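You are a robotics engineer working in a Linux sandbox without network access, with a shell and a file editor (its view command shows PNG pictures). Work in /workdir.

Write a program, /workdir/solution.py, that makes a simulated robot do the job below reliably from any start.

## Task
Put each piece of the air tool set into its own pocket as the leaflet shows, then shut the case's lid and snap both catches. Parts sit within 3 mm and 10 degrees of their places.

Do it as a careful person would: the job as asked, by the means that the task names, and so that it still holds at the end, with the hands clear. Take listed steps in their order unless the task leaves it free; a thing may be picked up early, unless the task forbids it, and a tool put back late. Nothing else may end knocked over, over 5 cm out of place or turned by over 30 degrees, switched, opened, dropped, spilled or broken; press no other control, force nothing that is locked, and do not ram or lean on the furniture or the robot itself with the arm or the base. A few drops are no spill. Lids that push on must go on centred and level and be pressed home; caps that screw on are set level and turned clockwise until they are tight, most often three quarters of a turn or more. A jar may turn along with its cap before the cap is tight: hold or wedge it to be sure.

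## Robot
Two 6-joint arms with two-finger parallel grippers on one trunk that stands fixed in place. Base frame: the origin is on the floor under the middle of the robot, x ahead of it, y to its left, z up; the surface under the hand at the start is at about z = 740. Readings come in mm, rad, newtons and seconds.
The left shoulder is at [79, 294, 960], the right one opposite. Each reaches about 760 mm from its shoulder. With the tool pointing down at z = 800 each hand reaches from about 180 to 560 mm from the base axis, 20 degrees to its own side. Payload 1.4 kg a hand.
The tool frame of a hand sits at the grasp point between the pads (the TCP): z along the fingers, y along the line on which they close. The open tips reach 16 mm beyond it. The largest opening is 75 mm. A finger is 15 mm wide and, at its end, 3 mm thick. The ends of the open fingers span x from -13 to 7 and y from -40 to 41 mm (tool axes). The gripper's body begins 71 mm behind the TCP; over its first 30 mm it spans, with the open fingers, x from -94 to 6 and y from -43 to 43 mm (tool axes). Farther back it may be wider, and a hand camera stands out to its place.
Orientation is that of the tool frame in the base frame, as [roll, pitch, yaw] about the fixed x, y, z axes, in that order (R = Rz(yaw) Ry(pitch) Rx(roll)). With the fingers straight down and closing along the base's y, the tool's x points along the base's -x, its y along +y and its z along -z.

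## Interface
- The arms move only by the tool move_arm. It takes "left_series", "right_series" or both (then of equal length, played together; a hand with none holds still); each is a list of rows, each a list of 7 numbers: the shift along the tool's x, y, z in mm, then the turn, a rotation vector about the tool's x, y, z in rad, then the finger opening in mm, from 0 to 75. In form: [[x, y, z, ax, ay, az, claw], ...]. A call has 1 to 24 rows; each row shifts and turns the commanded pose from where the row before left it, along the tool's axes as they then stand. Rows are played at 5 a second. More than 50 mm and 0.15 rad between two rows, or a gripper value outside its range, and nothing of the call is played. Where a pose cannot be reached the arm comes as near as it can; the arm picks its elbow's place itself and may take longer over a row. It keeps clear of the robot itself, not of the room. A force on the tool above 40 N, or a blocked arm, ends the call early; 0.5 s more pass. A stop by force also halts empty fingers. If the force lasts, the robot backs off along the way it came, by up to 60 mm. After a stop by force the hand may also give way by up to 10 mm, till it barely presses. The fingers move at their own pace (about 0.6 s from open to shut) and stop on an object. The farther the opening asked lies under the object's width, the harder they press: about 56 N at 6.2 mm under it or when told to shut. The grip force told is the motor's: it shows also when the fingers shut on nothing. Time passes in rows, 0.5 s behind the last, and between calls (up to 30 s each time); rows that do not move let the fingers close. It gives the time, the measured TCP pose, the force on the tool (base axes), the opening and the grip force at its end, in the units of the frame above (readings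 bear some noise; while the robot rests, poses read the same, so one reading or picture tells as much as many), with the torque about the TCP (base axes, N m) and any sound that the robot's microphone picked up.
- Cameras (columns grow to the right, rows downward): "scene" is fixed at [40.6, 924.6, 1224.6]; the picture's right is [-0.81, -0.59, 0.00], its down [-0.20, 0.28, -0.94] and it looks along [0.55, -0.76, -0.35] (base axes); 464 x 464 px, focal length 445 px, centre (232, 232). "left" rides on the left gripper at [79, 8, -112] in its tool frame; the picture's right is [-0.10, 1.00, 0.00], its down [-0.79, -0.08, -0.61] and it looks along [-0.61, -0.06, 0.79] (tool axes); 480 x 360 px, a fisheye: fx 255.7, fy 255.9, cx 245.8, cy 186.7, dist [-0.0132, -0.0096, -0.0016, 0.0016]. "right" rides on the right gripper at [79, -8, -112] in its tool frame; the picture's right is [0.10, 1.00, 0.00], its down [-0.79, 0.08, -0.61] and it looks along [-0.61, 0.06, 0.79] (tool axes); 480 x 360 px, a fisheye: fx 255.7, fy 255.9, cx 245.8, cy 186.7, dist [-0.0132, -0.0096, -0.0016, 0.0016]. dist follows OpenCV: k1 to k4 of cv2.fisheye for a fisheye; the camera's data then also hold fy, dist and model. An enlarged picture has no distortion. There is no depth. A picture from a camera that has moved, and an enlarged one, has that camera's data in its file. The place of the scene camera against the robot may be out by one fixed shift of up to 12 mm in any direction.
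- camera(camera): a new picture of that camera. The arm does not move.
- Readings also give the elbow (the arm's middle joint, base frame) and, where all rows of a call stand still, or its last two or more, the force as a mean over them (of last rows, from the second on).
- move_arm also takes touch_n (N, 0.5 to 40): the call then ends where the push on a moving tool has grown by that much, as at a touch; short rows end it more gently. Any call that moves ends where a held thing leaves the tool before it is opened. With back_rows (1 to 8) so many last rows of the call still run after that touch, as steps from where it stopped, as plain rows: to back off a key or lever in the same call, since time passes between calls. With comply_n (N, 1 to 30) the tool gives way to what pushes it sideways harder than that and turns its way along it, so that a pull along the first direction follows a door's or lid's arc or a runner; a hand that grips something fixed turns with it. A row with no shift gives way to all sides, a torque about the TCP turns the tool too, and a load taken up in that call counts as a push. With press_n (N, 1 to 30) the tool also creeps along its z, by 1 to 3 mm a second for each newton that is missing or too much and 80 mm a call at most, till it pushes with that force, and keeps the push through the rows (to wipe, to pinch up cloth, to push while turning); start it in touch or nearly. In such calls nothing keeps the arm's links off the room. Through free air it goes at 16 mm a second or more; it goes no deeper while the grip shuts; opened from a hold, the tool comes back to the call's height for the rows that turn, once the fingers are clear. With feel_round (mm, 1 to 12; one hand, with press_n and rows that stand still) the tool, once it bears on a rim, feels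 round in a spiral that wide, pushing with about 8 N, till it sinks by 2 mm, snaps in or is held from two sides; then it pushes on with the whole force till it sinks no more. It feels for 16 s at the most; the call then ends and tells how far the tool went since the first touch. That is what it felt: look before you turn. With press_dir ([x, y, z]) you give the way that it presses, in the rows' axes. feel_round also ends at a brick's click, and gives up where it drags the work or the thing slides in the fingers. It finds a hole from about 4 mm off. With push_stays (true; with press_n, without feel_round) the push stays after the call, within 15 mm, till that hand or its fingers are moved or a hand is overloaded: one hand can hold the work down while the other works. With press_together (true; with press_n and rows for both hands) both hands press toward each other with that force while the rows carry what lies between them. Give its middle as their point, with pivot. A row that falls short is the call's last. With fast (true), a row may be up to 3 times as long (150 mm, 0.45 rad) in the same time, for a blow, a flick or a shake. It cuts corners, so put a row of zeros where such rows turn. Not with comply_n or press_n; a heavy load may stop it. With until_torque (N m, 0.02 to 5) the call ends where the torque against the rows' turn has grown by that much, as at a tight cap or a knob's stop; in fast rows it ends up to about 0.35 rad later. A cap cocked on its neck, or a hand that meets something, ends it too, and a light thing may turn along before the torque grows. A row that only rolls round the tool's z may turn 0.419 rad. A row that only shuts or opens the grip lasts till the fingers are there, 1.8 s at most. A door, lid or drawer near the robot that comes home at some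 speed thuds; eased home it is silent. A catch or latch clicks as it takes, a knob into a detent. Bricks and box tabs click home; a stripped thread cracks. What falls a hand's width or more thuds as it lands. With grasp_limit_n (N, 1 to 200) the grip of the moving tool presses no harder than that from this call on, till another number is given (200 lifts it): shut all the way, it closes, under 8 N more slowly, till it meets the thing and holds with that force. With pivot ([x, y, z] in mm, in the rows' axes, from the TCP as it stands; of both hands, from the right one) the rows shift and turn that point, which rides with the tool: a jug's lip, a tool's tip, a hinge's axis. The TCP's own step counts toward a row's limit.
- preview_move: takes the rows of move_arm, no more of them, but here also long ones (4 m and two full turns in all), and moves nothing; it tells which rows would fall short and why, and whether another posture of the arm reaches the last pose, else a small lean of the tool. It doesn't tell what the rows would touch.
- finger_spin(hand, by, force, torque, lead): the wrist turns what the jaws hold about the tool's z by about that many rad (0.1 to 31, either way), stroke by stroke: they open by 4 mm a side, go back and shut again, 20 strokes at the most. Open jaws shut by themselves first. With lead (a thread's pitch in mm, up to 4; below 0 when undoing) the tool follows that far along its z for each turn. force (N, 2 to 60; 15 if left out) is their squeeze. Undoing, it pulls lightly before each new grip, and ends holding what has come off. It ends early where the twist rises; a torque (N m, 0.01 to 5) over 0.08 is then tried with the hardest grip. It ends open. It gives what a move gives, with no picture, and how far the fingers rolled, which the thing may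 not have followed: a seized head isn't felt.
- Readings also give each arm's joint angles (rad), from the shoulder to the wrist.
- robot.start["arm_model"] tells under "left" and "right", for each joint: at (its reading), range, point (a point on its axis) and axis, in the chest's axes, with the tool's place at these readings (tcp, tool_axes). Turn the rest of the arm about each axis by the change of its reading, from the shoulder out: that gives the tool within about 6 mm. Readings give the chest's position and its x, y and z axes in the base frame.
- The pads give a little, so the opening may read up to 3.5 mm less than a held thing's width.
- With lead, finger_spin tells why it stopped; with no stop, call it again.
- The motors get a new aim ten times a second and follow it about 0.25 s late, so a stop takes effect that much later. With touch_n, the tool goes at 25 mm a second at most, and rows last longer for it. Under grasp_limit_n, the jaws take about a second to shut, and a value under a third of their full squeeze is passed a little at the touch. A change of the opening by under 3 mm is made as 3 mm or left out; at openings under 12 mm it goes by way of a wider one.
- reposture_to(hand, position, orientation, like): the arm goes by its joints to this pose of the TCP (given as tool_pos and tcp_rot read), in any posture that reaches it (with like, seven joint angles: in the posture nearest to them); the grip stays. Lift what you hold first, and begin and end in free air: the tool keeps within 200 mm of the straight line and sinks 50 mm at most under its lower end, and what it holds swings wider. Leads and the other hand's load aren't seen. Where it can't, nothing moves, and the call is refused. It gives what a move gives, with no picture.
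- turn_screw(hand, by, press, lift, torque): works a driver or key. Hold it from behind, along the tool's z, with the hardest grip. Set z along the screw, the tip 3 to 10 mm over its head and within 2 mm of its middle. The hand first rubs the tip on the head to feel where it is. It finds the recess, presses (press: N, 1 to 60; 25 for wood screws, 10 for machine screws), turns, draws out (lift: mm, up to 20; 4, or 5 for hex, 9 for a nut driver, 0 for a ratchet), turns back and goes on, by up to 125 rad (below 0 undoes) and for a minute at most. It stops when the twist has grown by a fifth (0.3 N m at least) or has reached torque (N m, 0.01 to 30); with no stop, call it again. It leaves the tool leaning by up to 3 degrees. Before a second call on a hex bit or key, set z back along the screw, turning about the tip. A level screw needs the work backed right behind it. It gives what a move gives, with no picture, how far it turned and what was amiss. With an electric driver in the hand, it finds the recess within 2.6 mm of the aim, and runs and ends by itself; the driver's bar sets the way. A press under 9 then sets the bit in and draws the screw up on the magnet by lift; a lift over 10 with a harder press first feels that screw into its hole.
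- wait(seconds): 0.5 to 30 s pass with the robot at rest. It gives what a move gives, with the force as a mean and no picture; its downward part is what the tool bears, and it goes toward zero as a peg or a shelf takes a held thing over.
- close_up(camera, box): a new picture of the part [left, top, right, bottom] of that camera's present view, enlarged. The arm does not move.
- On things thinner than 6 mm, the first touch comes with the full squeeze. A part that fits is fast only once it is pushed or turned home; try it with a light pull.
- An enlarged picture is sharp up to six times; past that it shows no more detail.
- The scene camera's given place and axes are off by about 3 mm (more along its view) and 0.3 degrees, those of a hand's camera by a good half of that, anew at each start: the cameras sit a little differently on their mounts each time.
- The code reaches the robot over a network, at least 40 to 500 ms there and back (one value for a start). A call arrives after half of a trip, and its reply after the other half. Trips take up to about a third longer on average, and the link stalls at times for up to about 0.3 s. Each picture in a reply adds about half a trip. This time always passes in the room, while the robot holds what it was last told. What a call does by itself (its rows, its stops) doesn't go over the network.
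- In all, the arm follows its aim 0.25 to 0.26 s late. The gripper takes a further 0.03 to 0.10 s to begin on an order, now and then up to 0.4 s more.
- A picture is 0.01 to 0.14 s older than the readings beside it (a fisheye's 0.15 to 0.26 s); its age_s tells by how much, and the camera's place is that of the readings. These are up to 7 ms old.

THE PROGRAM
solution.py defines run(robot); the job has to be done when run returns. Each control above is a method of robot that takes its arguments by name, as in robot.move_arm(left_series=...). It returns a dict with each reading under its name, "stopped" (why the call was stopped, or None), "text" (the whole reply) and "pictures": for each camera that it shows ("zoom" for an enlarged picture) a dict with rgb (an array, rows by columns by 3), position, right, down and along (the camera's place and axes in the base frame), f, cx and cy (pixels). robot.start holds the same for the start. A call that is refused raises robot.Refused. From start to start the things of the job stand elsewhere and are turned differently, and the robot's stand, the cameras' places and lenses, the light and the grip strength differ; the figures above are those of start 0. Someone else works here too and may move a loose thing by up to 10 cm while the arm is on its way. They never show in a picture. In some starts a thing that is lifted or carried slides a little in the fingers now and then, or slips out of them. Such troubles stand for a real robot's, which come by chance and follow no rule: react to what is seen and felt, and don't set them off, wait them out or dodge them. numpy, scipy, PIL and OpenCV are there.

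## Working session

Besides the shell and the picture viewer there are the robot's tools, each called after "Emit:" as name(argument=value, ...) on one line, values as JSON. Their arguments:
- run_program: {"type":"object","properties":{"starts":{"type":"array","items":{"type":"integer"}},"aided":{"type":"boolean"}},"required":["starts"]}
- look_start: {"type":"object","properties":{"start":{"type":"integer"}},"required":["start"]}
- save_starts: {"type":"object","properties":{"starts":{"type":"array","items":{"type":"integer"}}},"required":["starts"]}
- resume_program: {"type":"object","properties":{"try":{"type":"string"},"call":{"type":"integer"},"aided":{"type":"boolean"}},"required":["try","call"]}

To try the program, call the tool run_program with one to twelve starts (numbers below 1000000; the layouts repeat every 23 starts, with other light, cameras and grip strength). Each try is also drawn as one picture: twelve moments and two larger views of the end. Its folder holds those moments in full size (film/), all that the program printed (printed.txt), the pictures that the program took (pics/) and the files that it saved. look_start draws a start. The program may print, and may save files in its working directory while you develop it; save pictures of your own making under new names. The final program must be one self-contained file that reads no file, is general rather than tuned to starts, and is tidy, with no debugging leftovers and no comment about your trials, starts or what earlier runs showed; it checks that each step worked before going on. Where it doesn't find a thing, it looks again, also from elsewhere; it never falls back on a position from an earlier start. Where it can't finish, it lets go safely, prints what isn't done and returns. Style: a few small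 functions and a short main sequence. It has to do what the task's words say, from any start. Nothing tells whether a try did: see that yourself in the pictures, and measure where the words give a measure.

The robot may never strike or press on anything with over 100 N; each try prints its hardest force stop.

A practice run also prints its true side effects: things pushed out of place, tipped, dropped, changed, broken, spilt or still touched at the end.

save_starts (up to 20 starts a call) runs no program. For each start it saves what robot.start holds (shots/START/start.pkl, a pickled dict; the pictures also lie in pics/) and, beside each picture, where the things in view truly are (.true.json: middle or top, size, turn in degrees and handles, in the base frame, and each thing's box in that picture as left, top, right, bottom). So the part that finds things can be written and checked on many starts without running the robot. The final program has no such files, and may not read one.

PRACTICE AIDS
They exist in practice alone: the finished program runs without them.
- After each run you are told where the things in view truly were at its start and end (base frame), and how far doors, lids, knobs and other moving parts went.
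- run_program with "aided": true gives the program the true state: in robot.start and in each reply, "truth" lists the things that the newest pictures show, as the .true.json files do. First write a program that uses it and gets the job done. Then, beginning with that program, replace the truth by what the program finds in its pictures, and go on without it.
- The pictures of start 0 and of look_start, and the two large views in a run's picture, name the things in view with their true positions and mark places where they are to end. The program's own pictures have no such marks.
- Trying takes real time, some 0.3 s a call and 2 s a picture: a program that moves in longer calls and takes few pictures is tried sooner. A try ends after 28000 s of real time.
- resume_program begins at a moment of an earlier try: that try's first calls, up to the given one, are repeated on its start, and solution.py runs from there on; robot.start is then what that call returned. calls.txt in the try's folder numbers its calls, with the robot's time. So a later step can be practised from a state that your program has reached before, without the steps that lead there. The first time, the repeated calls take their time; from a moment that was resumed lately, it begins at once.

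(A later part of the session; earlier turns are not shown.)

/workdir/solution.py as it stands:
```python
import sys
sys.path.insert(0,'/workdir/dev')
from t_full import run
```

View /workdir/tmp/a.png

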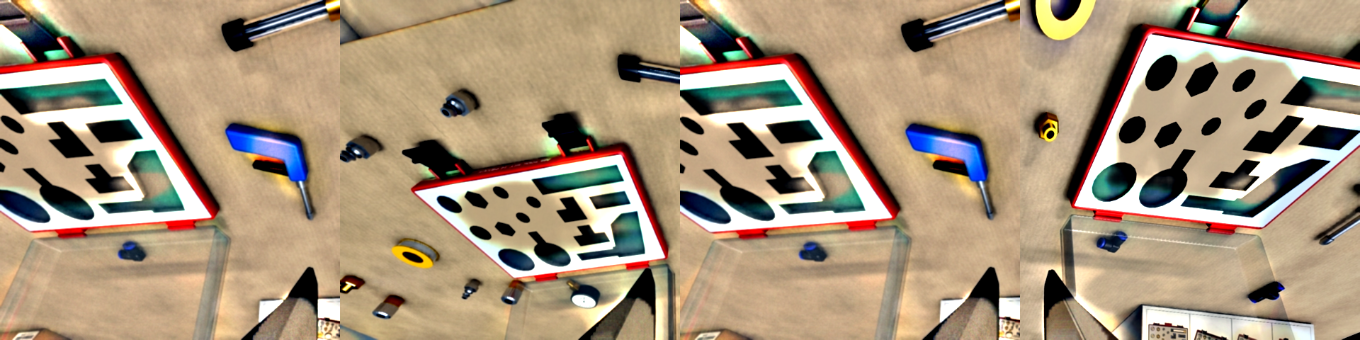

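```bash
cd /workdir; ls; wc -l src/*.py; cat build.py; cat src/a_base.py src/b_models.py
```

```text
build.py
dev
n
pics
py
runs
shots
solution.py
src
start0
tmp
   84 src/a_base.py
  252 src/b_models.py
  273 src/c_vision.py
  170 src/d_arm.py
  258 src/e_plan.py
   63 src/f_find.py
  116 src/g_grasp.py
  139 src/h_handle.py
   83 src/i_lid.py
  122 src/j_main.py
 1560 total
"""build.py final | build.py dev NAME (runs dev/NAME.py:run with logging)"""
import sys,glob
src=''.join(open(f).read() for f in sorted(glob.glob('/workdir/src/*.py'))).rstrip()+'\n'
open('/workdir/dev/main.py','w').write(src)
if len(sys.argv)>1 and sys.argv[1]=='final': open('/workdir/solution.py','w').write(src)
elif len(sys.argv)>2:
    open('/workdir/solution.py','w').write(f"import sys\nsys.path.insert(0,'/workdir/dev')\nfrom {sys.argv[2]} import run\n")
print(src.count('\n'),'lines')
"""Pack the air tool set into its case, shut the lid and snap both catches.

Lengths are in mm. A pose is a 4 x 4 matrix, in the base frame unless its use says otherwise.
"""
import itertools
import math
from dataclasses import dataclass, field, replace

import cv2
import numpy as np
from numpy.linalg import inv, norm
from scipy import fft
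from scipy.ndimage import map_coordinates
from scipy.optimize import least_squares
from scipy.spatial import ConvexHull
from scipy.spatial.transform import Rotation

TABLE = 740.0
X, Y, Z = np.eye(3)


class Trouble(Exception):
    """A step did not go as planned."""


# ---------------------------------------------------------------- geometry

def pose(shift=(0, 0, 0), turn=(0, 0, 0)):
    """A pose from a shift and a rotation vector in radians."""
    angle = math.hypot(*turn)
    x, y, z = (float(part) / (angle or 1) for part in turn)
    c, s, k = math.cos(angle), math.sin(angle), 1 - math.cos(angle)
    return np.array([(x * x * k + c, x * y * k - z * s, x * z * k + y * s, shift[0]),
                     (x * y * k + z * s, y * y * k + c, y * z * k - x * s, shift[1]),
                     (x * z * k - y * s, y * z * k + x * s, z * z * k + c, shift[2]), (0, 0, 0, 1)], float)


def turned(axis, degrees):
    return pose(turn=axis * math.radians(degrees))


def apply(T, points):
    return np.asarray(points, float) @ T[:3, :3].T + T[:3, 3]


def twist(T):
    """The shift and the rotation vector of a pose, as six numbers."""
    return np.r_[T[:3, 3], cv2.Rodrigues(T[:3, :3])[0].ravel()]


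def blend(A, B, share):
    """The pose that share of the straight way from A to B."""
    step = twist(inv(A) @ B) * share
    return A @ pose(step[:3], step[3:])


def distance(A, B):
    return norm(A[:3, 3] - B[:3, 3])


def heading(T):
    return np.degrees(np.arctan2(T[1, 0], T[0, 0]))


def tilt(T):
    return np.degrees(np.arccos(np.clip(T[2, 2], -1, 1)))


def unit(vectors):
    return vectors / (norm(vectors, axis=-1, keepdims=True) + 1e-12)


def ramp(value, low, high):
    return np.clip((value - low) / (high - low), 0, 1)


def hand(point, yaw=0, pitch=0):
    """A tool pose with level jaws. Pitch 0 points the fingers down, a negative one tips them toward the yaw."""
    return pose(point) @ turned(Z, yaw) @ turned(Y, 180 + pitch)


def raised(T, height):
    return pose(Z * height) @ T


# ---------------------------------------------------------------- shapes of the gripper, the case and the parts

BLACK, BLUE, BRASS, GREY, HOLE, CHROME = range(6)     # chrome mirrors the table and has no outline to go by


def circle(radius, centre=(0, 0), sides=32, first=0, last=360):
    angles = np.radians(np.linspace(first, last, sides, endpoint=last - first < 360))
    return centre + radius * np.c_[np.cos(angles), np.sin(angles)]


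def prism(outline, low, high):
    return np.array([(x, y, z) for x, y in outline for z in (low, high)])


def block(xs, ys, zs):
    return np.array(list(itertools.product(xs, ys, zs)), float)


def post(radius, low, high, top_radius=None, sides=32):
    """An upright cylinder or cone."""
    ends = (radius, low), (top_radius or radius, high)
    return np.array([(x, y, z) for r, z in ends for x, y in circle(r, sides=sides)])


def rod(radius, start, end, height, yaw=0):
    """A lying cylinder that runs outward along the yaw."""
    return apply(raised(turned(Z, yaw), height) @ turned(Y, 90), post(radius, start, end, sides=24))


def rounded(solid, radius):
    """A solid grown by a ball."""
    points = (solid[:, None] + radius * unit(block(*[(-1, 0, 1)] * 3))).reshape(-1, 3)
    return points[ConvexHull(points).vertices]


def skin(solid, step):
    """Points spread over the surface of a convex solid."""
    points = []
    for corners in solid[ConvexHull(solid).simplices]:
        n = int(norm(corners - np.roll(corners, 1, 0), axis=1).max() / step) + 1
        points += [np.array([i, j, n - i - j]) @ corners / n for i in range(n + 1) for j in range(n + 1 - i)]
    points = np.array(points)
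    return np.vstack([solid, points[np.unique(np.round(points / step), axis=0, return_index=True)[1]]])


class Shape:
    """A thing made of coloured convex solids."""

    def __init__(self, *pieces):
        self.colours = np.array([colour for colour, _ in pieces])
        self.solids = [solid for _, solid in pieces]
        self.points = np.vstack(self.solids)
        self.low, self.high = self.points.min(0), self.points.max(0)
        self.middle = (self.low + self.high) / 2
        planes = [np.unique(ConvexHull(solid).equations.round(4), axis=0) for solid in self.solids]
        self.planes = np.vstack(planes)
        self.firsts = np.cumsum([0] + [len(p) for p in planes[:-1]])

    def apart(self, points):
        """Roughly how far the nearest of the points lies outside."""
        return np.maximum.reduceat(points @ self.planes[:, :3].T + self.planes[:, 3], self.firsts, axis=1).min()

    def cast(self, eye, targets):
        """The first solid on each ray (-1 for none) and its depth, which is 1 at the target."""
        along = (targets - eye) @ self.planes[:, :3].T + 1e-9
        cut = -(self.planes[:, :3] @ eye + self.planes[:, 3]) / along
        enter = np.maximum.reduceat(np.where(along < 0, cut, 0), self.firsts, axis=1)
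        leave = np.minimum.reduceat(np.where(along > 0, cut, np.inf), self.firsts, axis=1)
        depth = np.where(enter < leave, enter, np.inf)
        return np.where(np.isfinite(depth.min(1)), depth.argmin(1), -1), depth.min(1)

    def edges(self, eye):
        """Points, tangents and outward normals of the outlines and colour borders that show from the eye."""
        sight = unit(self.middle - eye)
        across = np.linalg.svd(sight[None])[2][1:].T
        step = norm(self.high - self.low) / 70
        points, tangents, normals, owners = [], [], [], []
        for index, solid in enumerate(self.solids):
            flat = (solid - eye) @ across / ((solid - eye) @ sight)[:, None] * norm(self.middle - eye)
            loop = cv2.convexHull(flat.astype(np.float32), returnPoints=False).ravel()
            loop = np.r_[loop, loop[0]]
            run = np.r_[0, np.cumsum(norm(np.diff(flat[loop], axis=0), axis=1))]
            at = np.interp(np.arange(step / 2, run[-1], step), run, np.arange(len(loop)))
            a, b = solid[loop[at.astype(int)]], solid[loop[at.astype(int) + 1]]
            normal = unit(np.cross(b - a, a - eye))
            points.append(a + (b - a) * (at % 1)[:, None])
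            tangents.append(unit(b - a))
            normals.append(normal * np.sign(np.sum(normal * (a - solid.mean(0)), 1))[:, None])
            owners.append(np.full(len(at), index))
        points, tangents, normals, owners = map(np.concatenate, (points, tangents, normals, owners))
        inside, outside = (self.cast(eye, points + normals * side)[0] for side in (-0.25, 0.5))
        shows = (inside == owners) & ((outside < 0) | (self.colours[outside] != self.colours[owners]))
        shows &= self.colours[owners] != CHROME
        return points[shows], tangents[shows], normals[shows]


# The gripper, in the tool frame. The finger is the one on the +y side, with the jaws shut.
FINGER = [np.vstack([block(xs, (0, thick), [z]) for xs, thick, z in levels]) for levels in (
    (((-6.5, 4.7), 2.2, 16), ((-18.5, 5.3), 4, 4), ((-33, 5.5), 7, -12)),
    (((-33, 5.5), 7, -12), ((-55, 6), 17, -37)),
    (((-55, 6), 17, -37), ((-94, 6), 23.5, -52), ((-94, 6), 23.5, -71)))]
PALM = [block((-96, 6), (-43, 43), (-92, -71)), block((-96, -76), (-15, 15), (-110, -90)),
        block((-72, -16), (-28, 28), (-200, -90)), block((-16, 75), (-14, 14), (-129, -117)),
        apply(pose((79, 0, -112)) @ turned(Y, -37.7), block((-11, 11), (-21, 21), (-22, 0)))]
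FINGER_SKIN = np.vstack([skin(solid, step) for solid, step in zip(FINGER, (4, 8, 12))])
PALM_SKIN = np.vstack([skin(solid, 14) for solid in PALM])
WRIST_SKIN = np.vstack([skin(solid, 25) for solid in (rod(31, 0, 93, -74), block((-40, 32), (-36, 36), (-45, 32)))])


def both_fingers(points, gap):
    return [(points + Y * gap / 2) * (1, side, 1) for side in (1, -1)]


# The case, in its own frame: the origin is the middle of the foam's top, x points to the hinge and y to the left.
FOAM_HEIGHT = 24.0
HINGE = pose((90.3, 0, 0))
LID_OPEN = 108.0
TAB, TAB_WIDTH = np.array([-192, 0, 15]), 50      # where the lid's tab is pinched, in the lid's frame
CATCHES = [pose((-95.3, y, -15)) for y in (85, -85)]
FOAM_OUTLINES = [np.array(outline, float) for outline in (
    [(81.8, 138), (81.8, -138), (-81.7, -138), (-81.7, 138)],
    [(68.6, 108.9), (68.6, 63.2), (64.6, 63.2), (64.6, 0.4), (49, 0.4), (49, 63.2), (45, 63.2), (45, 68.7),
     (5.6, 80.3), (-8.6, 104.1), (-8.6, 127.2), (53.7, 113.5)],
    [(35.4, 66.2), (35.4, 16.3), (16.6, 16.3), (16.6, 31.8), (1.2, 31.8), (1.2, 50.7), (16.6, 50.7), (16.6, 66.2)],
    [(-8.3, 53.8), (-8.3, 19.3), (-27.2, 19.3), (-27.2, 34.9), (-42.6, 34.9), (-42.6, 53.8)],
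    [(-20.2, 123.1), (-20.2, 73.3), (-39.1, 73.3), (-39.1, 123.1)],
    [(-51.4, 128.1), (-51.4, 17.3), (-71.7, 17.3), (-71.7, 128.1)],
    [*circle(26.2, (45.9, -37.8), 23, -164.6, 164.6), (-0.7, -30.8), (-0.7, -44.7)],
    circle(25.25, (45.8, -101.8)),
    *(circle(8.05, centre) for centre in ((-43.6, -1.8), (-24.6, -32.8), (-62.5, -32.8))),
    *(circle(12.75, (x, -71.85), 6) for x in (-11.7, -58.5)),
    *(circle(12.65, (x, -111.9)) for x in (-11.7, -58.5)))]

TRAY = Shape((BLACK, block((-88, 98), (-144, 144), (-FOAM_HEIGHT, 1))),
             *((BLACK, apply(catch, block((-33, 6), (-21, 21), (-9, 24)))) for catch in CATCHES))
LID = Shape((GREY, block((-177, 0), (-142, 142), (0, 36))))


def foam_edges():
    """Points, tangents and normals along the foam's edges; the normals point into the foam."""
    rows = []
    for index, outline in enumerate(FOAM_OUTLINES):
        inward = np.sign(cv2.contourArea(outline.astype(np.float32), True)) * (-1 if index else 1)
        for a, b in zip(outline, np.roll(outline, -1, 0)):
            n, (tx, ty) = int(norm(b - a) / 2) + 1, unit(b - a)
            rows += [[(*(a + (b - a) * (i + 0.5) / n), 0), (tx, ty, 0), (-ty * inward, tx * inward, 0)]
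                     for i in range(n)]
    return tuple(np.array(rows).transpose(1, 0, 2))


FOAM_EDGES = foam_edges()


def lid_frame(angle):
    """The lid in the case's frame; shut, it has the case's axes, with the origin on the hinge."""
    return HINGE @ turned(Y, angle)


class Kind:
    """A sort of part. Its frame has the case's axes once it is seated, and the origin level with its underside.

    seats are its places in the case, depth below the foam's top. It looks the same every period degrees (0 if round).
    """

    def __init__(self, name, seats, depth, period, grips, *pieces):
        self.name, self.period, self.grips, self.depth = name, period, grips, depth
        self.seats = [pose((*seat, -depth)) for seat in seats]
        self.shape = Shape(*pieces)
        self.radius = norm(self.shape.high - self.shape.low) / 2
        self.yaw_step = min(20, 750 / self.radius)
        self.skin = np.vstack([skin(solid, 9)[::3] for solid in self.shape.solids])
        blocks = self.shape.solids if self.radius > 50 else [self.shape.points]
        self.boxes = [(solid.min(0), solid.max(0)) for solid in blocks]
        self.stances = [(pose(), period)]
        sizes = np.array([np.prod(np.sort(np.ptp(solid, axis=0))[1:]) for solid in self.shape.solids])
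        self.areas = np.array([sizes[self.shape.colours == colour].sum() for colour in (BLACK, BLUE, BRASS)])


def flats(spot, angles, width, cost=0, spare=13):
    """Grips across parallel sides, each as (frame, width, opening, cost).

    The frame lies between the fingertips with x along the closing line. Skewed ones serve where no other does.
    """
    return [(pose(spot) @ turned(Z, angle + skew), width, width + spare, cost + abs(skew) * 0.5)
            for angle in angles for skew in ((0, -11, 11, -22, 22) if width < 25 else (0,))]


def all_round(height, width, cost=0):
    return [(pose(Z * height) @ turned(Z, angle), width, width + 13, cost) for angle in range(0, 180, 10)]


def connector(*yaws):
    pieces = [(BLACK, rounded(block((-4.4, 4.4), (-4.4, 4.4), (3.85, 12.65)), 3.5))]
    for yaw in yaws:
        pieces += [(BLACK, rod(8.2, 5.5, 20.8, 8.25, yaw)), (BLUE, rod(7.95, 20.8, 24, 8.25, yaw)),
                   (HOLE, rod(3.75, 24, 24.05, 8.25, yaw))]
    return pieces


# In the leaflet's order.
KINDS = [
    Kind('straight connector', [(-29.65, 98.2)], 5.2, 180,
         flats((0, 0, 6.5), [0], 16.4) + flats((0, 0, 7), [90], 48)
         + flats((0, 13, 5), [0], 16.4, 3) + flats((0, -13, 5), [0], 16.4, 3), *connector(90, -90)),
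    Kind('elbow connector', [(-17.75, 44.2)], 5.2, 360,
         flats((-8, 0, 7), [0], 32) + flats((0, -8, 7), [90], 32)
         + flats((0, -19, 5), [0], 16.4, 3) + flats((-19, 0, 5), [90], 16.4, 3), *connector(-90, 180)),
    Kind('tee connector', [(26, 41.25)], 5.2, 360,
         flats((-8, 0, 7), [0], 32) + flats((0, 0, 7), [90], 48) + flats((-19, 0, 5), [90], 16.4, 3)
         + flats((0, -19, 5), [0], 16.4, 3) + flats((0, 19, 5), [0], 16.4, 3), *connector(90, -90, 180)),
    Kind('tire chuck', [(-61.55, 72.7)], 6, 360,
         flats((0, 0, 5), [0], 12) + flats((0, 18, 5), [0], 12, 3) + flats((0, -18, 5), [0], 12, 3),
         (BRASS, rod(9.1, 39.8, 54.2, 9, 90)), (CHROME, rod(6, -36.8, 39.8, 9, 90)),
         (BLACK, rod(9.1, 36.8, 54.2, 9, -90))),
    Kind('blow gun', [(56.8, 64.2)], 9, 360,
         flats((-29, 41.7, 9), [75.7], 21.7, spare=9) + flats((0, -7, 7), [0], 13.6, 1),
         (BLUE, rounded(block((-6.9, 6.9), (3.5, 39.1), (3.5, 18.5)), 3.5)),
         (BLUE, rounded(prism([(-59.3, 42.1), (-59.3, 56.4), (0, 26), (0, 42.2)], 3.5, 18.5), 3.5)),
         (BLACK, prism([(-49.3, 17), (-48.3, 21.6), (-10.5, 5.1), (-10.5, 13.6)], 4.1, 17.9)),
         (GREY, rod(6.8, 0, 10.1, 11, -90)), (GREY, rod(3.9, 10.1, 50.3, 11, -90)),
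         (GREY, np.vstack([rod(5.35, 50.3, 58.3, 11, -90), rod(2.8, 58.3, 61.8, 11, -90)]))),
    Kind('steel nipple', [(-24.6, -32.8), (-62.5, -32.8), (-43.6, -1.8)], 10, 60,
         flats((0, 0, 11), [30, 90, 150], 16.4) + all_round(28, 10.7, 5),
         (GREY, post(7.15, 0, 11.1)), (GREY, post(9.5, 11.1, 20.7, sides=6)), (GREY, post(6, 20.7, 26.6)),
         (GREY, post(4, 26.6, 41)), (GREY, np.vstack([post(5.35, 33.1, 34.5), post(4, 31.3, 36.3)])),
         (BLACK, post(2.3, 41, 41.05))),
    Kind('tape roll', [(45.8, -101.8)], 6, 0, all_round(9, 48) + all_round(12, 48, 4),
         (BRASS, post(24, 0, 1.3)), (GREY, post(22, 1.3, 16.7)), (BRASS, post(24, 16.7, 18)),
         (HOLE, post(12.4, 18, 18.05))),
    Kind('dial gauge', [(45.9, -37.8)], 9.5, 360, all_round(11, 50) + all_round(16, 50, 3),
         (BLACK, np.vstack([post(25, 1, 22.8), post(24.1, 0, 24)])), (GREY, post(21.85, 24, 24.05)),
         (BRASS, block((-36, -24.5), (-5.75, 5.75), (3.5, 15))), (BRASS, rod(4.9, 36, 46.3, 9.2, 180))),
    Kind('hex reducer', [(-11.7, -71.85), (-58.5, -71.85)], 7, 60,
         flats((0, 0, 7), [30, 90, 150], 20.6) + all_round(20, 13.2, 2),
         (BRASS, np.vstack([post(11.95, 0.9, 15.6, sides=6), post(10.75, 0, 16.8, sides=6)])),
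         (BRASS, post(6.6, 15.6, 30)), (BLACK, post(3.85, 30, 30.05))),
    Kind('quick coupler', [(-11.7, -111.9), (-58.5, -111.9)], 15.5, 0, all_round(22, 25.4) + all_round(31, 25.4, 3),
         (BRASS, post(11.35, 0, 20)), (GREY, np.vstack([post(12.7, 20, 40), post(10.5, 43, 44)])),
         (HOLE, post(5.9, 44, 44.05)))]


@dataclass(eq=False)
class Part:
    kind: Kind
    pose: np.ndarray = None     # None while its place is unknown
    seat: np.ndarray = None     # its pose in the case's frame, once it is packed

    @property
    def middle(self):
        return apply(self.pose, self.kind.shape.middle)
```

```bash
cd /workdir; cat src/c_vision.py src/d_arm.py
```

```text
# ---------------------------------------------------------------- pictures

class View:
    """A picture, the true pose of its camera and the things known to stand in the way, as (shape, pose)."""

    def __init__(self, picture, camera, screens=()):
        self.picture, self.screens = picture, list(screens)
        self.camera, self.eye = camera, camera[:3, 3]
        self.rgb = cv2.GaussianBlur(picture['rgb'].astype(np.float32), (0, 0), 0.7)
        self.size, self.wood = np.array(self.rgb.shape[1::-1]), table_colour(self.rgb)

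    def project(self, points):
        """Pixel indices of points; those behind the camera fall far outside."""
        lens = self.picture
        local = apply(inv(self.camera), points)
        flat = local[..., :2] / np.maximum(local[..., 2:], 1e-3)
        if 'dist' in lens:
            angle = np.arctan2(norm(local[..., :2], axis=-1), local[..., 2])[..., None]
            flat = unit(local[..., :2]) * angle * np.polyval([*lens['dist'][::-1], 1], angle ** 2)
        return flat * (lens['f'], lens.get('fy', lens['f'])) + (lens['cx'] - 0.5, lens['cy'] - 0.5)

    def shows(self, points, margin=0):
        """Which of the points lie in the picture with nothing known before them."""
        pixels = self.project(points)
        shown = ((pixels > margin) & (pixels < self.size - 1 - margin)).all(-1)
        for shape, T in self.screens:
            shown[shown] = shape.cast(apply(inv(T), self.eye), apply(inv(T), points[shown]))[1] > 0.99
        return shown

    def flatten(self, frame, reach, scale):
        """The picture laid on a frame's xy plane, rows along x, and where it is valid."""
        xs, ys = (np.arange(-int(r * scale), int(r * scale) + 1) / scale for r in reach)
        points = apply(frame, np.stack(np.broadcast_arrays(xs[:, None], ys, 0), -1))
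        pixels = np.clip(self.project(points), -9, 9999).astype(np.float32)
        spacing = norm(np.diff(pixels[len(xs) // 2, len(ys) // 2:][:2], axis=0))
        smooth = cv2.GaussianBlur(self.rgb, (0, 0), spacing * 0.35) if spacing > 1.8 else self.rgb
        image = cv2.remap(smooth, pixels, None, cv2.INTER_LINEAR, borderMode=cv2.BORDER_REPLICATE)
        seen = self.shows(points[::3, ::3].reshape(-1, 3)).reshape(points[::3, ::3].shape[:2])
        seen = seen.repeat(3, 0).repeat(3, 1)[:len(xs), :len(ys)].astype(np.uint8)
        return image, cv2.erode(seen, np.ones((5, 5))) > 0

    def edge_offsets(self, pixels, normals, span, white):
        """How far along each normal the best edge lies, in pixels, and how distinct it is.

        With white, only a rise to the foam's brightness counts as an edge.
        """
        steps = np.arange(-int(2 * span) - 4, int(2 * span) + 5) / 2
        spots = (pixels[:, None] + steps[:, None] * normals[:, None]).transpose(2, 0, 1)[::-1]
        line = np.stack([map_coordinates(self.rgb[..., c], spots, order=1, mode='nearest') for c in range(3)], -1)
        change, steps = line[:, 4:] - line[:, :-4], steps[2:-2]
        if white:
            level = np.percentile(line.min(2), 90)
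            strength = change[..., 1] / (0.2 * level) * ramp(line[:, 4:].min(2) / level, 0.4, 0.6)
        else:
            strength = norm(change, axis=2) / (0.12 * norm(line[:, 2:-2], axis=2) + 6)
        peaks = (strength[:, 1:-1] >= strength[:, 2:]) & (strength[:, 1:-1] >= strength[:, :-2])
        merit = peaks * np.tanh(strength[:, 1:-1] / 2) * np.exp(-0.7 * (steps[1:-1] / span) ** 2)
        rows, best = np.arange(len(pixels)), merit.argmax(1) + 1
        before, peak, after = (strength[rows, best + i] for i in (-1, 0, 1))
        offsets = steps[best] + np.clip(0.25 * (before - after) / np.minimum(before - 2 * peak + after, -1e-6), -1, 1)
        return offsets, ramp(peak, 0.3, 1) * (merit.max(1) > 0)


def fit(view, shape, guess, slack, spans=(2.5, 1.5, 1, 0.7, 0.5), yaw=0):
    """Refine the pose of a shape (None for the foam) on its edges; gives the pose and the share of edges met.

    slack is how far the guess may be off, in mm and degrees: along and about its own axes, turned by yaw.
    """
    centre = pose(shape.middle if shape else (0, 0, 0)) @ turned(Z, yaw)
    slack = np.r_[slack[:3], np.radians(slack[3:])]
    moved = lambda x: guess @ centre @ pose(x[:3] * slack[:3], x[3:] * slack[3:]) @ inv(centre)
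    x, met = np.zeros(6), 0.0
    for span in spans:
        T = moved(x)
        points, tangents, normals = shape.edges(apply(inv(T), view.eye)) if shape else FOAM_EDGES
        shown = view.shows(apply(T, points + normals), 4) & view.shows(apply(T, points - normals), 4)
        if shown.sum() < 25:
            return T, 0.0
        points, tangents, normals = points[shown], tangents[shown], normals[shown]
        pixels, ahead, beside = (view.project(apply(T, points + way * 0.1)) for way in (0, tangents, normals))
        across = unit(ahead - pixels)[:, ::-1] * (1, -1)
        across *= np.sign(np.sum(across * (beside - pixels), 1))[:, None]
        scale = np.median(norm(beside - pixels, axis=1)) * 10
        offsets, weights = view.edge_offsets(pixels, across, max(span * scale, 1.5), white=not shape)
        miss = lambda x: (np.sum((view.project(apply(moved(x), points)) - pixels) * across, 1) - offsets) / scale
        slopes = np.array([(miss(x + 0.01 * axis) - miss(x)) / 0.01 for axis in np.eye(6)]).T
        for _ in range(4):
            errors = miss(x)
            trust = slopes.T * weights / (1 + (3 * errors / span) ** 2) * 1500 / len(points)
            x = x - np.linalg.solve(trust @ slopes + np.eye(6), trust @ errors + x)
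        met = np.mean(weights * (abs(miss(x)) < 0.3 + 0.6 / scale))
    return moved(x), met


def spot_case(view, guess, reach, yaws, sizes):
    """Rough pose of the case, from the best match of the foam's pattern round the guess."""
    scale = 0.4
    image, seen = view.flatten(guess, np.add(reach, (150, 200)), scale)
    light = image.min(2)
    white = np.where(light > 0.8 * np.percentile(light[seen], 100 - 2.2e5 / light.size), 1, -1).astype(np.float32) * seen
    matches = []
    for yaw, size in itertools.product(yaws, sizes):
        stamp = np.zeros((121, 161), np.float32)
        layers = [(FOAM_OUTLINES[0] * 1.15, -1), (FOAM_OUTLINES[0], 1)] + [(o, -1) for o in FOAM_OUTLINES[1:]]
        for outline, value in layers:
            corners = (outline @ turned(Z, yaw)[:2, :2].T * size * scale)[:, ::-1] + (80, 60)
            cv2.fillPoly(stamp, [np.round(corners * 8).astype(np.int32)], value, shift=3)
        _, score, _, (col, row) = cv2.minMaxLoc(cv2.matchTemplate(white, stamp / size, cv2.TM_CCORR))
        matches.append((score, yaw, size, *(np.array([row + 60.5, col + 80.5]) - np.array(white.shape) / 2) / scale))
    _, yaw, size, x, y = max(matches)
    T = guess @ pose((x, y, 0)) @ turned(Z, yaw)
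    T[:3, 3] = view.eye + (T[:3, 3] - view.eye) / size
    return T


def fit_case(view, guess, spans=(3, 2, 1, 0.7, 0.5)):
    return fit(view, None, guess, (20, 20, 20, 6, 6, 6), spans)


# ---------------------------------------------------------------- telling the parts from the table

STAMP = 105     # side of a template, in pixels


def table_colour(rgb):
    pixels = rgb[::4, ::4].reshape(-1, 3) + 1
    warm, red = np.log(pixels[:, 0] / pixels[:, 2]), np.log(pixels[:, 0] / pixels[:, 1])
    wooden = (warm > 0.15) & (warm < 0.8) & (red < 0.35) & (pixels[:, 0] > 70)
    return np.median(pixels[wooden] if wooden.sum() > 200 else pixels, 0)


def colour_maps(image, wood):
    """How black, blue, brassy and grey each pixel is, against the table's colour."""
    level = np.log((image + 8) / (wood + 8))
    warm = level[..., 0] - level[..., 2]
    blue, brass = ramp(-warm, 0.7, 1.1), ramp(warm, 0.2, 0.5)
    black = ramp(-level.mean(2), 0.65, 1) * (1 - blue) * (1 - brass)
    return np.dstack([black, blue, brass, ramp(-warm, 0.12, 0.28) * (1 - blue) * (1 - black)]).astype(np.float32)


def edge_map(image, full):
    """Edges as vectors at twice their angle, of length 1 from the contrast full on."""
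    gx, gy = (cv2.Sobel(image, cv2.CV_32F, *order) / 8 for order in ((1, 0), (0, 1)))
    cosine, sine = (np.einsum('ijk->ij', product) for product in (gx * gx - gy * gy, 2 * gx * gy))
    size = np.hypot(cosine, sine) + 1e-9
    return np.dstack([cosine, sine]) * (ramp(np.sqrt(size), full / 4, full) / size)[..., None]


def picture_maps(view, frame, reach, scale):
    """The four colour maps and the two edge maps of a square on a frame's plane."""
    image, seen = view.flatten(frame, (reach, reach), scale)
    return np.dstack([colour_maps(image, view.wood), edge_map(np.log(image + 15), 0.1)]) * seen[..., None]


def stamp(shape, T, eye, scale):
    """Weights that score picture_maps for a posed shape; T and the eye are in the maps' frame."""
    solids = [apply(T, solid) for solid in shape.solids]
    labels = np.full((STAMP, STAMP), 9, np.uint8)
    for i in np.argsort([-norm(solid.mean(0) - eye) for solid in solids]):
        flat = (eye + (solids[i] - eye) * eye[2] / (eye[2] - solids[i][:, 2:]))[:, 1::-1] * scale + STAMP // 2
        label = GREY if shape.colours[i] == CHROME else int(shape.colours[i])
        cv2.fillConvexPoly(labels, cv2.convexHull(np.round(flat * 8).astype(np.int32)), label, shift=3)
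    layers = (labels[..., None] == np.arange(5)).astype(np.float32)
    edges = edge_map(cv2.GaussianBlur(layers, (0, 0), 0.7), 0.3)
    inner, outer = (cv2.dilate(np.float32(labels < 9), np.ones((size, size))) for size in (5, 13))
    rim = (outer - inner)[..., None] / np.sum(outer - inner)
    areas = np.sqrt(np.bincount(labels.ravel())[:4], dtype=np.float32)
    return np.dstack([layers[..., :4] / (areas * areas.sum() + 1) - rim, edges / np.sum(edges ** 2)]) / 2


def match(view, shape, poses, play):
    """The best (score, pose) among poses with a common middle, each free to shift across the line of sight by play."""
    middle = apply(poses[0], shape.middle)
    frame = pose(middle)
    frame[:3, :3] = np.linalg.svd((middle - view.eye)[None])[2][::-1].T
    reach = norm(shape.high - shape.low) / 2 + 0.6 * play + 8
    scale = (STAMP // 2 + 0.01) / reach
    spectrum = fft.rfft2(picture_maps(view, frame, reach, scale), axes=(0, 1))
    shifts = fft.fftfreq(STAMP) * STAMP / scale
    allowed = np.hypot(shifts[:, None], shifts) <= play
    best = (0, poses[0])
    for T in poses:
        weights = fft.rfft2(stamp(shape, inv(frame) @ T, apply(inv(frame), view.eye), scale), axes=(0, 1))
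        scores = fft.irfft2(np.einsum('ijk,ijk->ij', spectrum, weights.conj()), (STAMP, STAMP)) * allowed
        if scores.max() > best[0]:
            row, col = np.unravel_index(scores.argmax(), scores.shape)
            best = scores.max(), pose(frame[:3, :2] @ shifts[[row, col]]) @ T
    return best


def swivelled(shape, T, axis, degrees):
    """A pose turned round the shape's middle, about an axis of the base frame."""
    middle = apply(T, shape.middle)
    return pose(middle) @ turned(axis, degrees) @ pose(-middle) @ T


def grounded(shape, T, eye, floor):
    """A pose slid along the line of sight until the shape rests at a height."""
    ray = apply(T, shape.middle) - eye
    return pose(ray * (floor - apply(T, shape.points)[:, 2].min()) / ray[2]) @ T


def track(view, kind, T, lean=0.3):
    """The pose of a part that is thought to be within some mm of T, and the share of its edges met."""
    slack = (5, 5, 4, lean, lean, 6 if kind.period else 0.1)
    guesses = T, match(view, kind.shape, [T], 14)[1]
    return max((fit(view, kind.shape, guess, slack, (3, 2, 1.2, 0.8, 0.5)) for guess in guesses), key=lambda f: f[1])


def best_heading(view, kind, stance, spot):
    """The best (score, pose) of a kind in a stance, where it shows near a spot of the surface that it rests on."""
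    T = grounded(kind.shape, pose(spot - apply(stance, kind.shape.middle)) @ stance, view.eye, spot[2])
    yaws = np.arange(0, 360 if tilt(stance) else kind.period or 1, kind.yaw_step)
    score, T = match(view, kind.shape, [swivelled(kind.shape, T, Z, yaw) for yaw in yaws], 0.5 * kind.radius + 6)
    return score, grounded(kind.shape, T, view.eye, spot[2])


def likely_spots(view, centre, reach, kinds):
    """The (kind, spot) in a level square where black, blue, brass and edges lie together in enough amounts."""
    maps = picture_maps(view, pose(centre), reach, 1)
    amounts = cv2.blur(np.dstack([maps[..., :3], norm(maps[..., 4:], axis=2)]), (3, 3))[::3, ::3]
    for kind in kinds:
        sigma, needs = 0.65 * kind.radius, np.r_[kind.areas, 30 * kind.radius]
        near = (cv2.GaussianBlur(amounts, (0, 0), sigma / 3) * 2 * np.pi * sigma ** 2 / (needs + 1))[..., needs > 60]
        merit = np.prod(near / (near + 0.6), 2)
        peaks = merit == cv2.dilate(merit, np.ones((int(sigma / 3) * 2 + 1,) * 2))
        for row, col in np.argwhere(peaks & (near.min(2) > 0.07)):
            yield kind, centre + (3 * row - reach, 3 * col - reach, 0)


def candidates(view, centre, reach, kinds):
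    """Where in a square of the table the kinds may lie the right way up, as (score, kind, pose, view)."""
    for kind, spot in likely_spots(view, np.array([*centre[:2], TABLE]), reach, kinds):
        score, T = best_heading(view, kind, pose(), spot)
        if score > 0.25:
            yaws = np.linspace(-0.5, 0.5, 5) * kind.yaw_step if kind.period else [0]
            score, T = match(view, kind.shape, [swivelled(kind.shape, T, Z, yaw) for yaw in yaws], 8)
            yield score, kind, grounded(kind.shape, T, view.eye, TABLE), view


def overlap(a, b):
    """Whether two parts seem to lie in the same place."""
    return (a.kind.shape.apart(apply(inv(a.pose), [b.middle])) < 10
            or b.kind.shape.apart(apply(inv(b.pose), [a.middle])) < 10 or norm(a.middle - b.middle) < 25)


def identify(found, parts, counts):
    """The further parts that best explain the candidates, with no more of a kind in all than counts allows."""
    ranked, known = [], list(parts)
    for score, kind, T, view in found:
        if score > 0.3:
            seen, met = fit(view, kind.shape, T, (5, 5, 2, 0.3, 0.3, 10 if kind.period else 0.3))
            if met > 0.45 and score + met > 1.05:
                rank = (score + met) * (kind.areas.sum() + 100) ** 0.12
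                ranked.append((rank, Part(kind, raised(seen, T[2, 3] - seen[2, 3]))))
    for _, part in sorted(ranked, key=lambda entry: -entry[0]):
        if sum(p.kind is part.kind for p in known) < counts[part.kind] and not any(overlap(part, p) for p in known):
            known.append(part)
    return known[len(parts):]


def recognise(looks, counts):
    """The parts in pictures, each given as (view, centre, reach). What is found is blanked out to show what is near it."""
    parts = []
    while looks:
        kinds = [kind for kind in KINDS if sum(part.kind is kind for part in parts) < counts[kind]]
        new = identify([found for look in looks for found in candidates(*look, kinds)], parts, counts)
        looks = [look for look in looks if kinds and any(norm(part.middle - look[1]) < 1.4 * look[2] for part in new)]
        for view, _, _ in looks:
            view.screens += [(part.kind.shape, part.pose) for part in new]
        parts += new
    return parts

# ---------------------------------------------------------------- arms

JOINT_RANGE = np.array([(-2.5, 2.9), (-1.45, 1.97), (0.42, 2.95), (-1.45, 1.45), (0.15, 3.0), (-1.98, 1.98)])
SAG = np.radians([0, 0.7, 0.5, 6, -4, 0])                       # bend of each joint per unit of gravity_load
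BACKLASH = np.radians([0.155, 0.05, 0.02, 0.03, 0.05, 0.05])    # half the play between a motor and its link
DRAG = np.radians([0.36, 0.6, 0.45, 0.32, 0.26, 0.3])           # how far a moving link trails its command
LEVER = np.array([450, 450, 350, 240, 170, 70])                 # mm that a joint moves the load per radian
WRIST = np.array([-44, 0, -166.3])                              # where the last two axes meet, in the tool frame


def gravity_load(q):
    forearm = q[1] + q[2] - np.pi / 2
    wrist = 0.153 * math.cos(forearm + q[3])
    elbow = wrist + 0.456 * math.cos(forearm) + 0.112 * math.sin(forearm)
    return np.array([0, elbow + 0.828 * math.sin(q[1]), elbow, wrist, -0.078 * math.cos(q[4]), 0])


def camera_pose(picture):
    axes = np.c_[picture['right'], picture['down'], picture['along']]
    return pose(picture['position'], Rotation.from_matrix(axes).as_rotvec())


class Arm:
    """One arm with its gripper and camera. Joint angles q are true ones; only the motors' are read and commanded."""

    def __init__(self, robot, side):
        self.robot, self.side, self.sign = robot, side, 1 if side == 'left' else -1
        self.base = np.array([60, 300 * self.sign, 960.0])
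        self.lens = robot.start['pictures'][side]
        self.given_mount = inv(self.read_pose(robot.start)) @ camera_pose(self.lens)
        self.errors = np.zeros(12)      # of the joints' zeros and of the camera's mount
        self.motors = self.inverse(self.read_pose(robot.start))
        self.command = self.motors.copy()
        self.play = np.zeros(6)
        self.gap, self.opening = robot.start[side + '_finger_gap'], 75.0
        self.load = None                # the part in the jaws
        self.grip = None                # its pose in the tool frame
        self.grasp = None               # how it was taken
        self.clicked = False            # whether the last move made a catch click

    def read_pose(self, reply):
        return pose(reply[self.side + '_tool_pos'],
                    Rotation.from_euler('xyz', reply[self.side + '_tcp_rot']).as_rotvec())

    def frames(self, q):
        """Frames of the elbow, the wrist and the tool."""
        shoulder = pose(self.base, Z * -self.sign * q[0]) @ pose(X * 20, Y * q[1])
        elbow = shoulder @ pose(Z * 264, Y * (q[2] - np.pi / 2))
        wrist = elbow @ pose((245, 0, 60), Y * (q[3] - np.pi / 2))
        flange = wrist @ pose(Z * -74, X * self.sign * (q[4] - np.pi / 2)) @ pose(turn=Z * self.sign * q[5])
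        return elbow, wrist, flange @ turned(Y, 180) @ pose(-WRIST)

    def forward(self, q):
        return self.frames(q)[2]

    def inverse(self, T):
        """The joint angles of a tool pose, whatever their ranges; the arm is stretched where it falls short."""
        x, y, z = (apply(T, WRIST) - self.base).tolist()
        azimuth = math.atan2(y, x)
        R = (pose(turn=(0, 0, -azimuth)) @ T).tolist()
        pitch, roll, spin = math.atan2(-R[0][2], -R[2][2]), math.asin(R[1][2]), math.atan2(-R[1][0], R[1][1])
        out, up = math.hypot(x, y) - 20 + 74 * math.sin(pitch), z + 74 * math.cos(pitch)
        upper, lower = 264, math.hypot(245, 60)
        bend = math.acos(min(max((out ** 2 + up ** 2 - upper ** 2 - lower ** 2) / (2 * upper * lower), -1), 1))
        shoulder = math.atan2(out, up) - math.atan2(lower * math.sin(bend), upper + lower * math.cos(bend))
        elbow = bend + math.atan2(60, 245)
        return np.array([-self.sign * azimuth, shoulder, elbow, pitch + math.pi - shoulder - elbow,
                         math.pi / 2 + self.sign * roll, self.sign * spin])

    def motors_for(self, q):
        return q - self.errors[:6] - SAG * gravity_load(q)

    def room(self, q):
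        """The least angle that any joint has left before its stop or the arm's full stretch."""
        motors = self.motors_for(q)
        return min(*(motors - JOINT_RANGE[:, 0]), *(JOINT_RANGE[:, 1] - motors), q[2] - JOINT_RANGE[2, 0])

    @property
    def bent(self):
        """The joint angles but for the errors of their zeros."""
        return self.motors + self.play + SAG * gravity_load(self.motors + self.errors[:6])

    @property
    def q(self):
        return self.bent + self.errors[:6]

    @property
    def tool(self):
        return self.forward(self.q)

    @property
    def mount(self):
        return self.given_mount @ pose(self.errors[6:9], self.errors[9:])

    def run(self, commands, still=0, **options):
        """Play commanded motor angles, one a row. Gives why the move stopped early, or None."""
        rows = []
        for a, b in itertools.pairwise(map(self.forward, (self.command, *commands))):
            count = int(max(norm(twist(inv(a) @ b).reshape(2, 3), axis=1) / (48, 0.14))) + 1
            rows += [twist(inv(blend(a, b, i / count)) @ blend(a, b, (i + 1) / count)) for i in range(count)]
        stretched = still and commands and commands[-1][2] < 0.72        # there the elbow is slow to come to rest
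        rows += [np.zeros(6)] * (still + 5 if stretched else still)
        self.clicked = False
        for first in range(0, len(rows), 24):
            series = [[*map(float, row), float(self.opening)] for row in rows[first:first + 24]]
            reply = self.robot.move_arm(**{self.side + '_series': series}, **options)
            stopped = reply['stopped'] or ('out of reach' in reply['text'] and 'a pose is out of reach')
            self.clicked |= 'click' in str(reply.get('heard'))
            if stopped:
                break
        before, self.motors = self.motors, self.inverse(self.read_pose(reply))
        self.gap = reply[self.side + '_finger_gap']
        self.play = np.clip(self.play - (self.motors - before), -BACKLASH, BACKLASH)
        self.command = self.motors.copy() if stopped else [self.command, *commands][-1]
        if self.load and self.gap < self.grasp.width - 7:
            part, self.load = self.load, None
            raise Trouble(f'the {part.kind.name} slipped out of the jaws')
        return stopped

    def follow(self, path, pace=35, **options):
        """Go through joint angles with a gentle start and end, in rows of at most pace mm that lead the friction."""
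        path = [self.q, *path]
        fine = np.vstack([np.linspace(a, b, 8, endpoint=False) for a, b in zip(path, path[1:])] + path[-1:])
        steps = np.array([twist(inv(a) @ b) for a, b in itertools.pairwise(map(self.forward, fine))])
        run = np.r_[0, np.cumsum(np.maximum(norm(steps[:, :3], axis=1), norm(steps[:, 3:], axis=1) * 320) / pace)]
        rows = np.arange(int(run[-1]) + 3)
        marks = np.cumsum(np.minimum(np.minimum(rows, rows[::-1]) + 1, 3))
        commands, last, lead = [], path[0], self.command - self.motors_for(path[0])
        for q in np.array([np.interp(marks * run[-1] / marks[-1], run, joint) for joint in fine.T]).T:
            last, lead = q, np.clip(lead + 3 * (q - last), -DRAG, DRAG)
            commands.append(self.motors_for(q) + lead)
        return self.run(commands, **options)

    def line(self, T, pace=15, **options):
        """Move the tool straight to a pose."""
        n = int(distance(self.tool, T) / 15) + 1
        return self.follow([self.inverse(blend(self.tool, T, (i + 1) / n)) for i in range(n)], pace, **options)

    def lower(self, T, **options):
        """Come down slowly onto a pose; where the readings then show a miss, rise and aim off by it."""
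        aim = T
        for _ in range(3):
            stopped = self.follow([self.inverse(raised(aim, 10)), self.inverse(aim)], 2.2, still=1, **options)
            if stopped or distance(self.tool, T) < 2:
                break
            aim = pose(0.8 * (T - self.tool)[:3, 3]) @ aim
        return stopped

    def jaws(self, opening, **options):
        self.opening = float(np.clip(opening, 0, 75))
        return self.run([], still=3, **options)

    def screens(self):
        """The gripper and its load, as things that block the camera's view."""
        solids = PALM[:1] + [finger for solid in FINGER for finger in both_fingers(solid, self.gap)]
        screens = [(Shape(*((BLACK, solid) for solid in solids)), self.tool)]
        return screens + ([(self.load.kind.shape, self.tool @ self.grip)] if self.load else [])

    def look(self, point=None, radius=0):
        """A picture: of the whole view, or enlarged round a point."""
        camera = self.tool @ self.mount
        if point is None:
            return View(self.robot.camera(camera=self.side)['pictures'][self.side], camera, self.screens())
        whole = View(self.lens, camera)
        half = np.clip(self.lens['f'] * np.arctan2(radius, norm(point - whole.eye)), 30, 150)
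        middle = np.clip(whole.project(point), half, whole.size - half)
        box = [int(v) for v in np.r_[middle - half, middle + half]]
        return View(self.robot.close_up(camera=self.side, box=box)['pictures']['zoom'], camera, self.screens())
```

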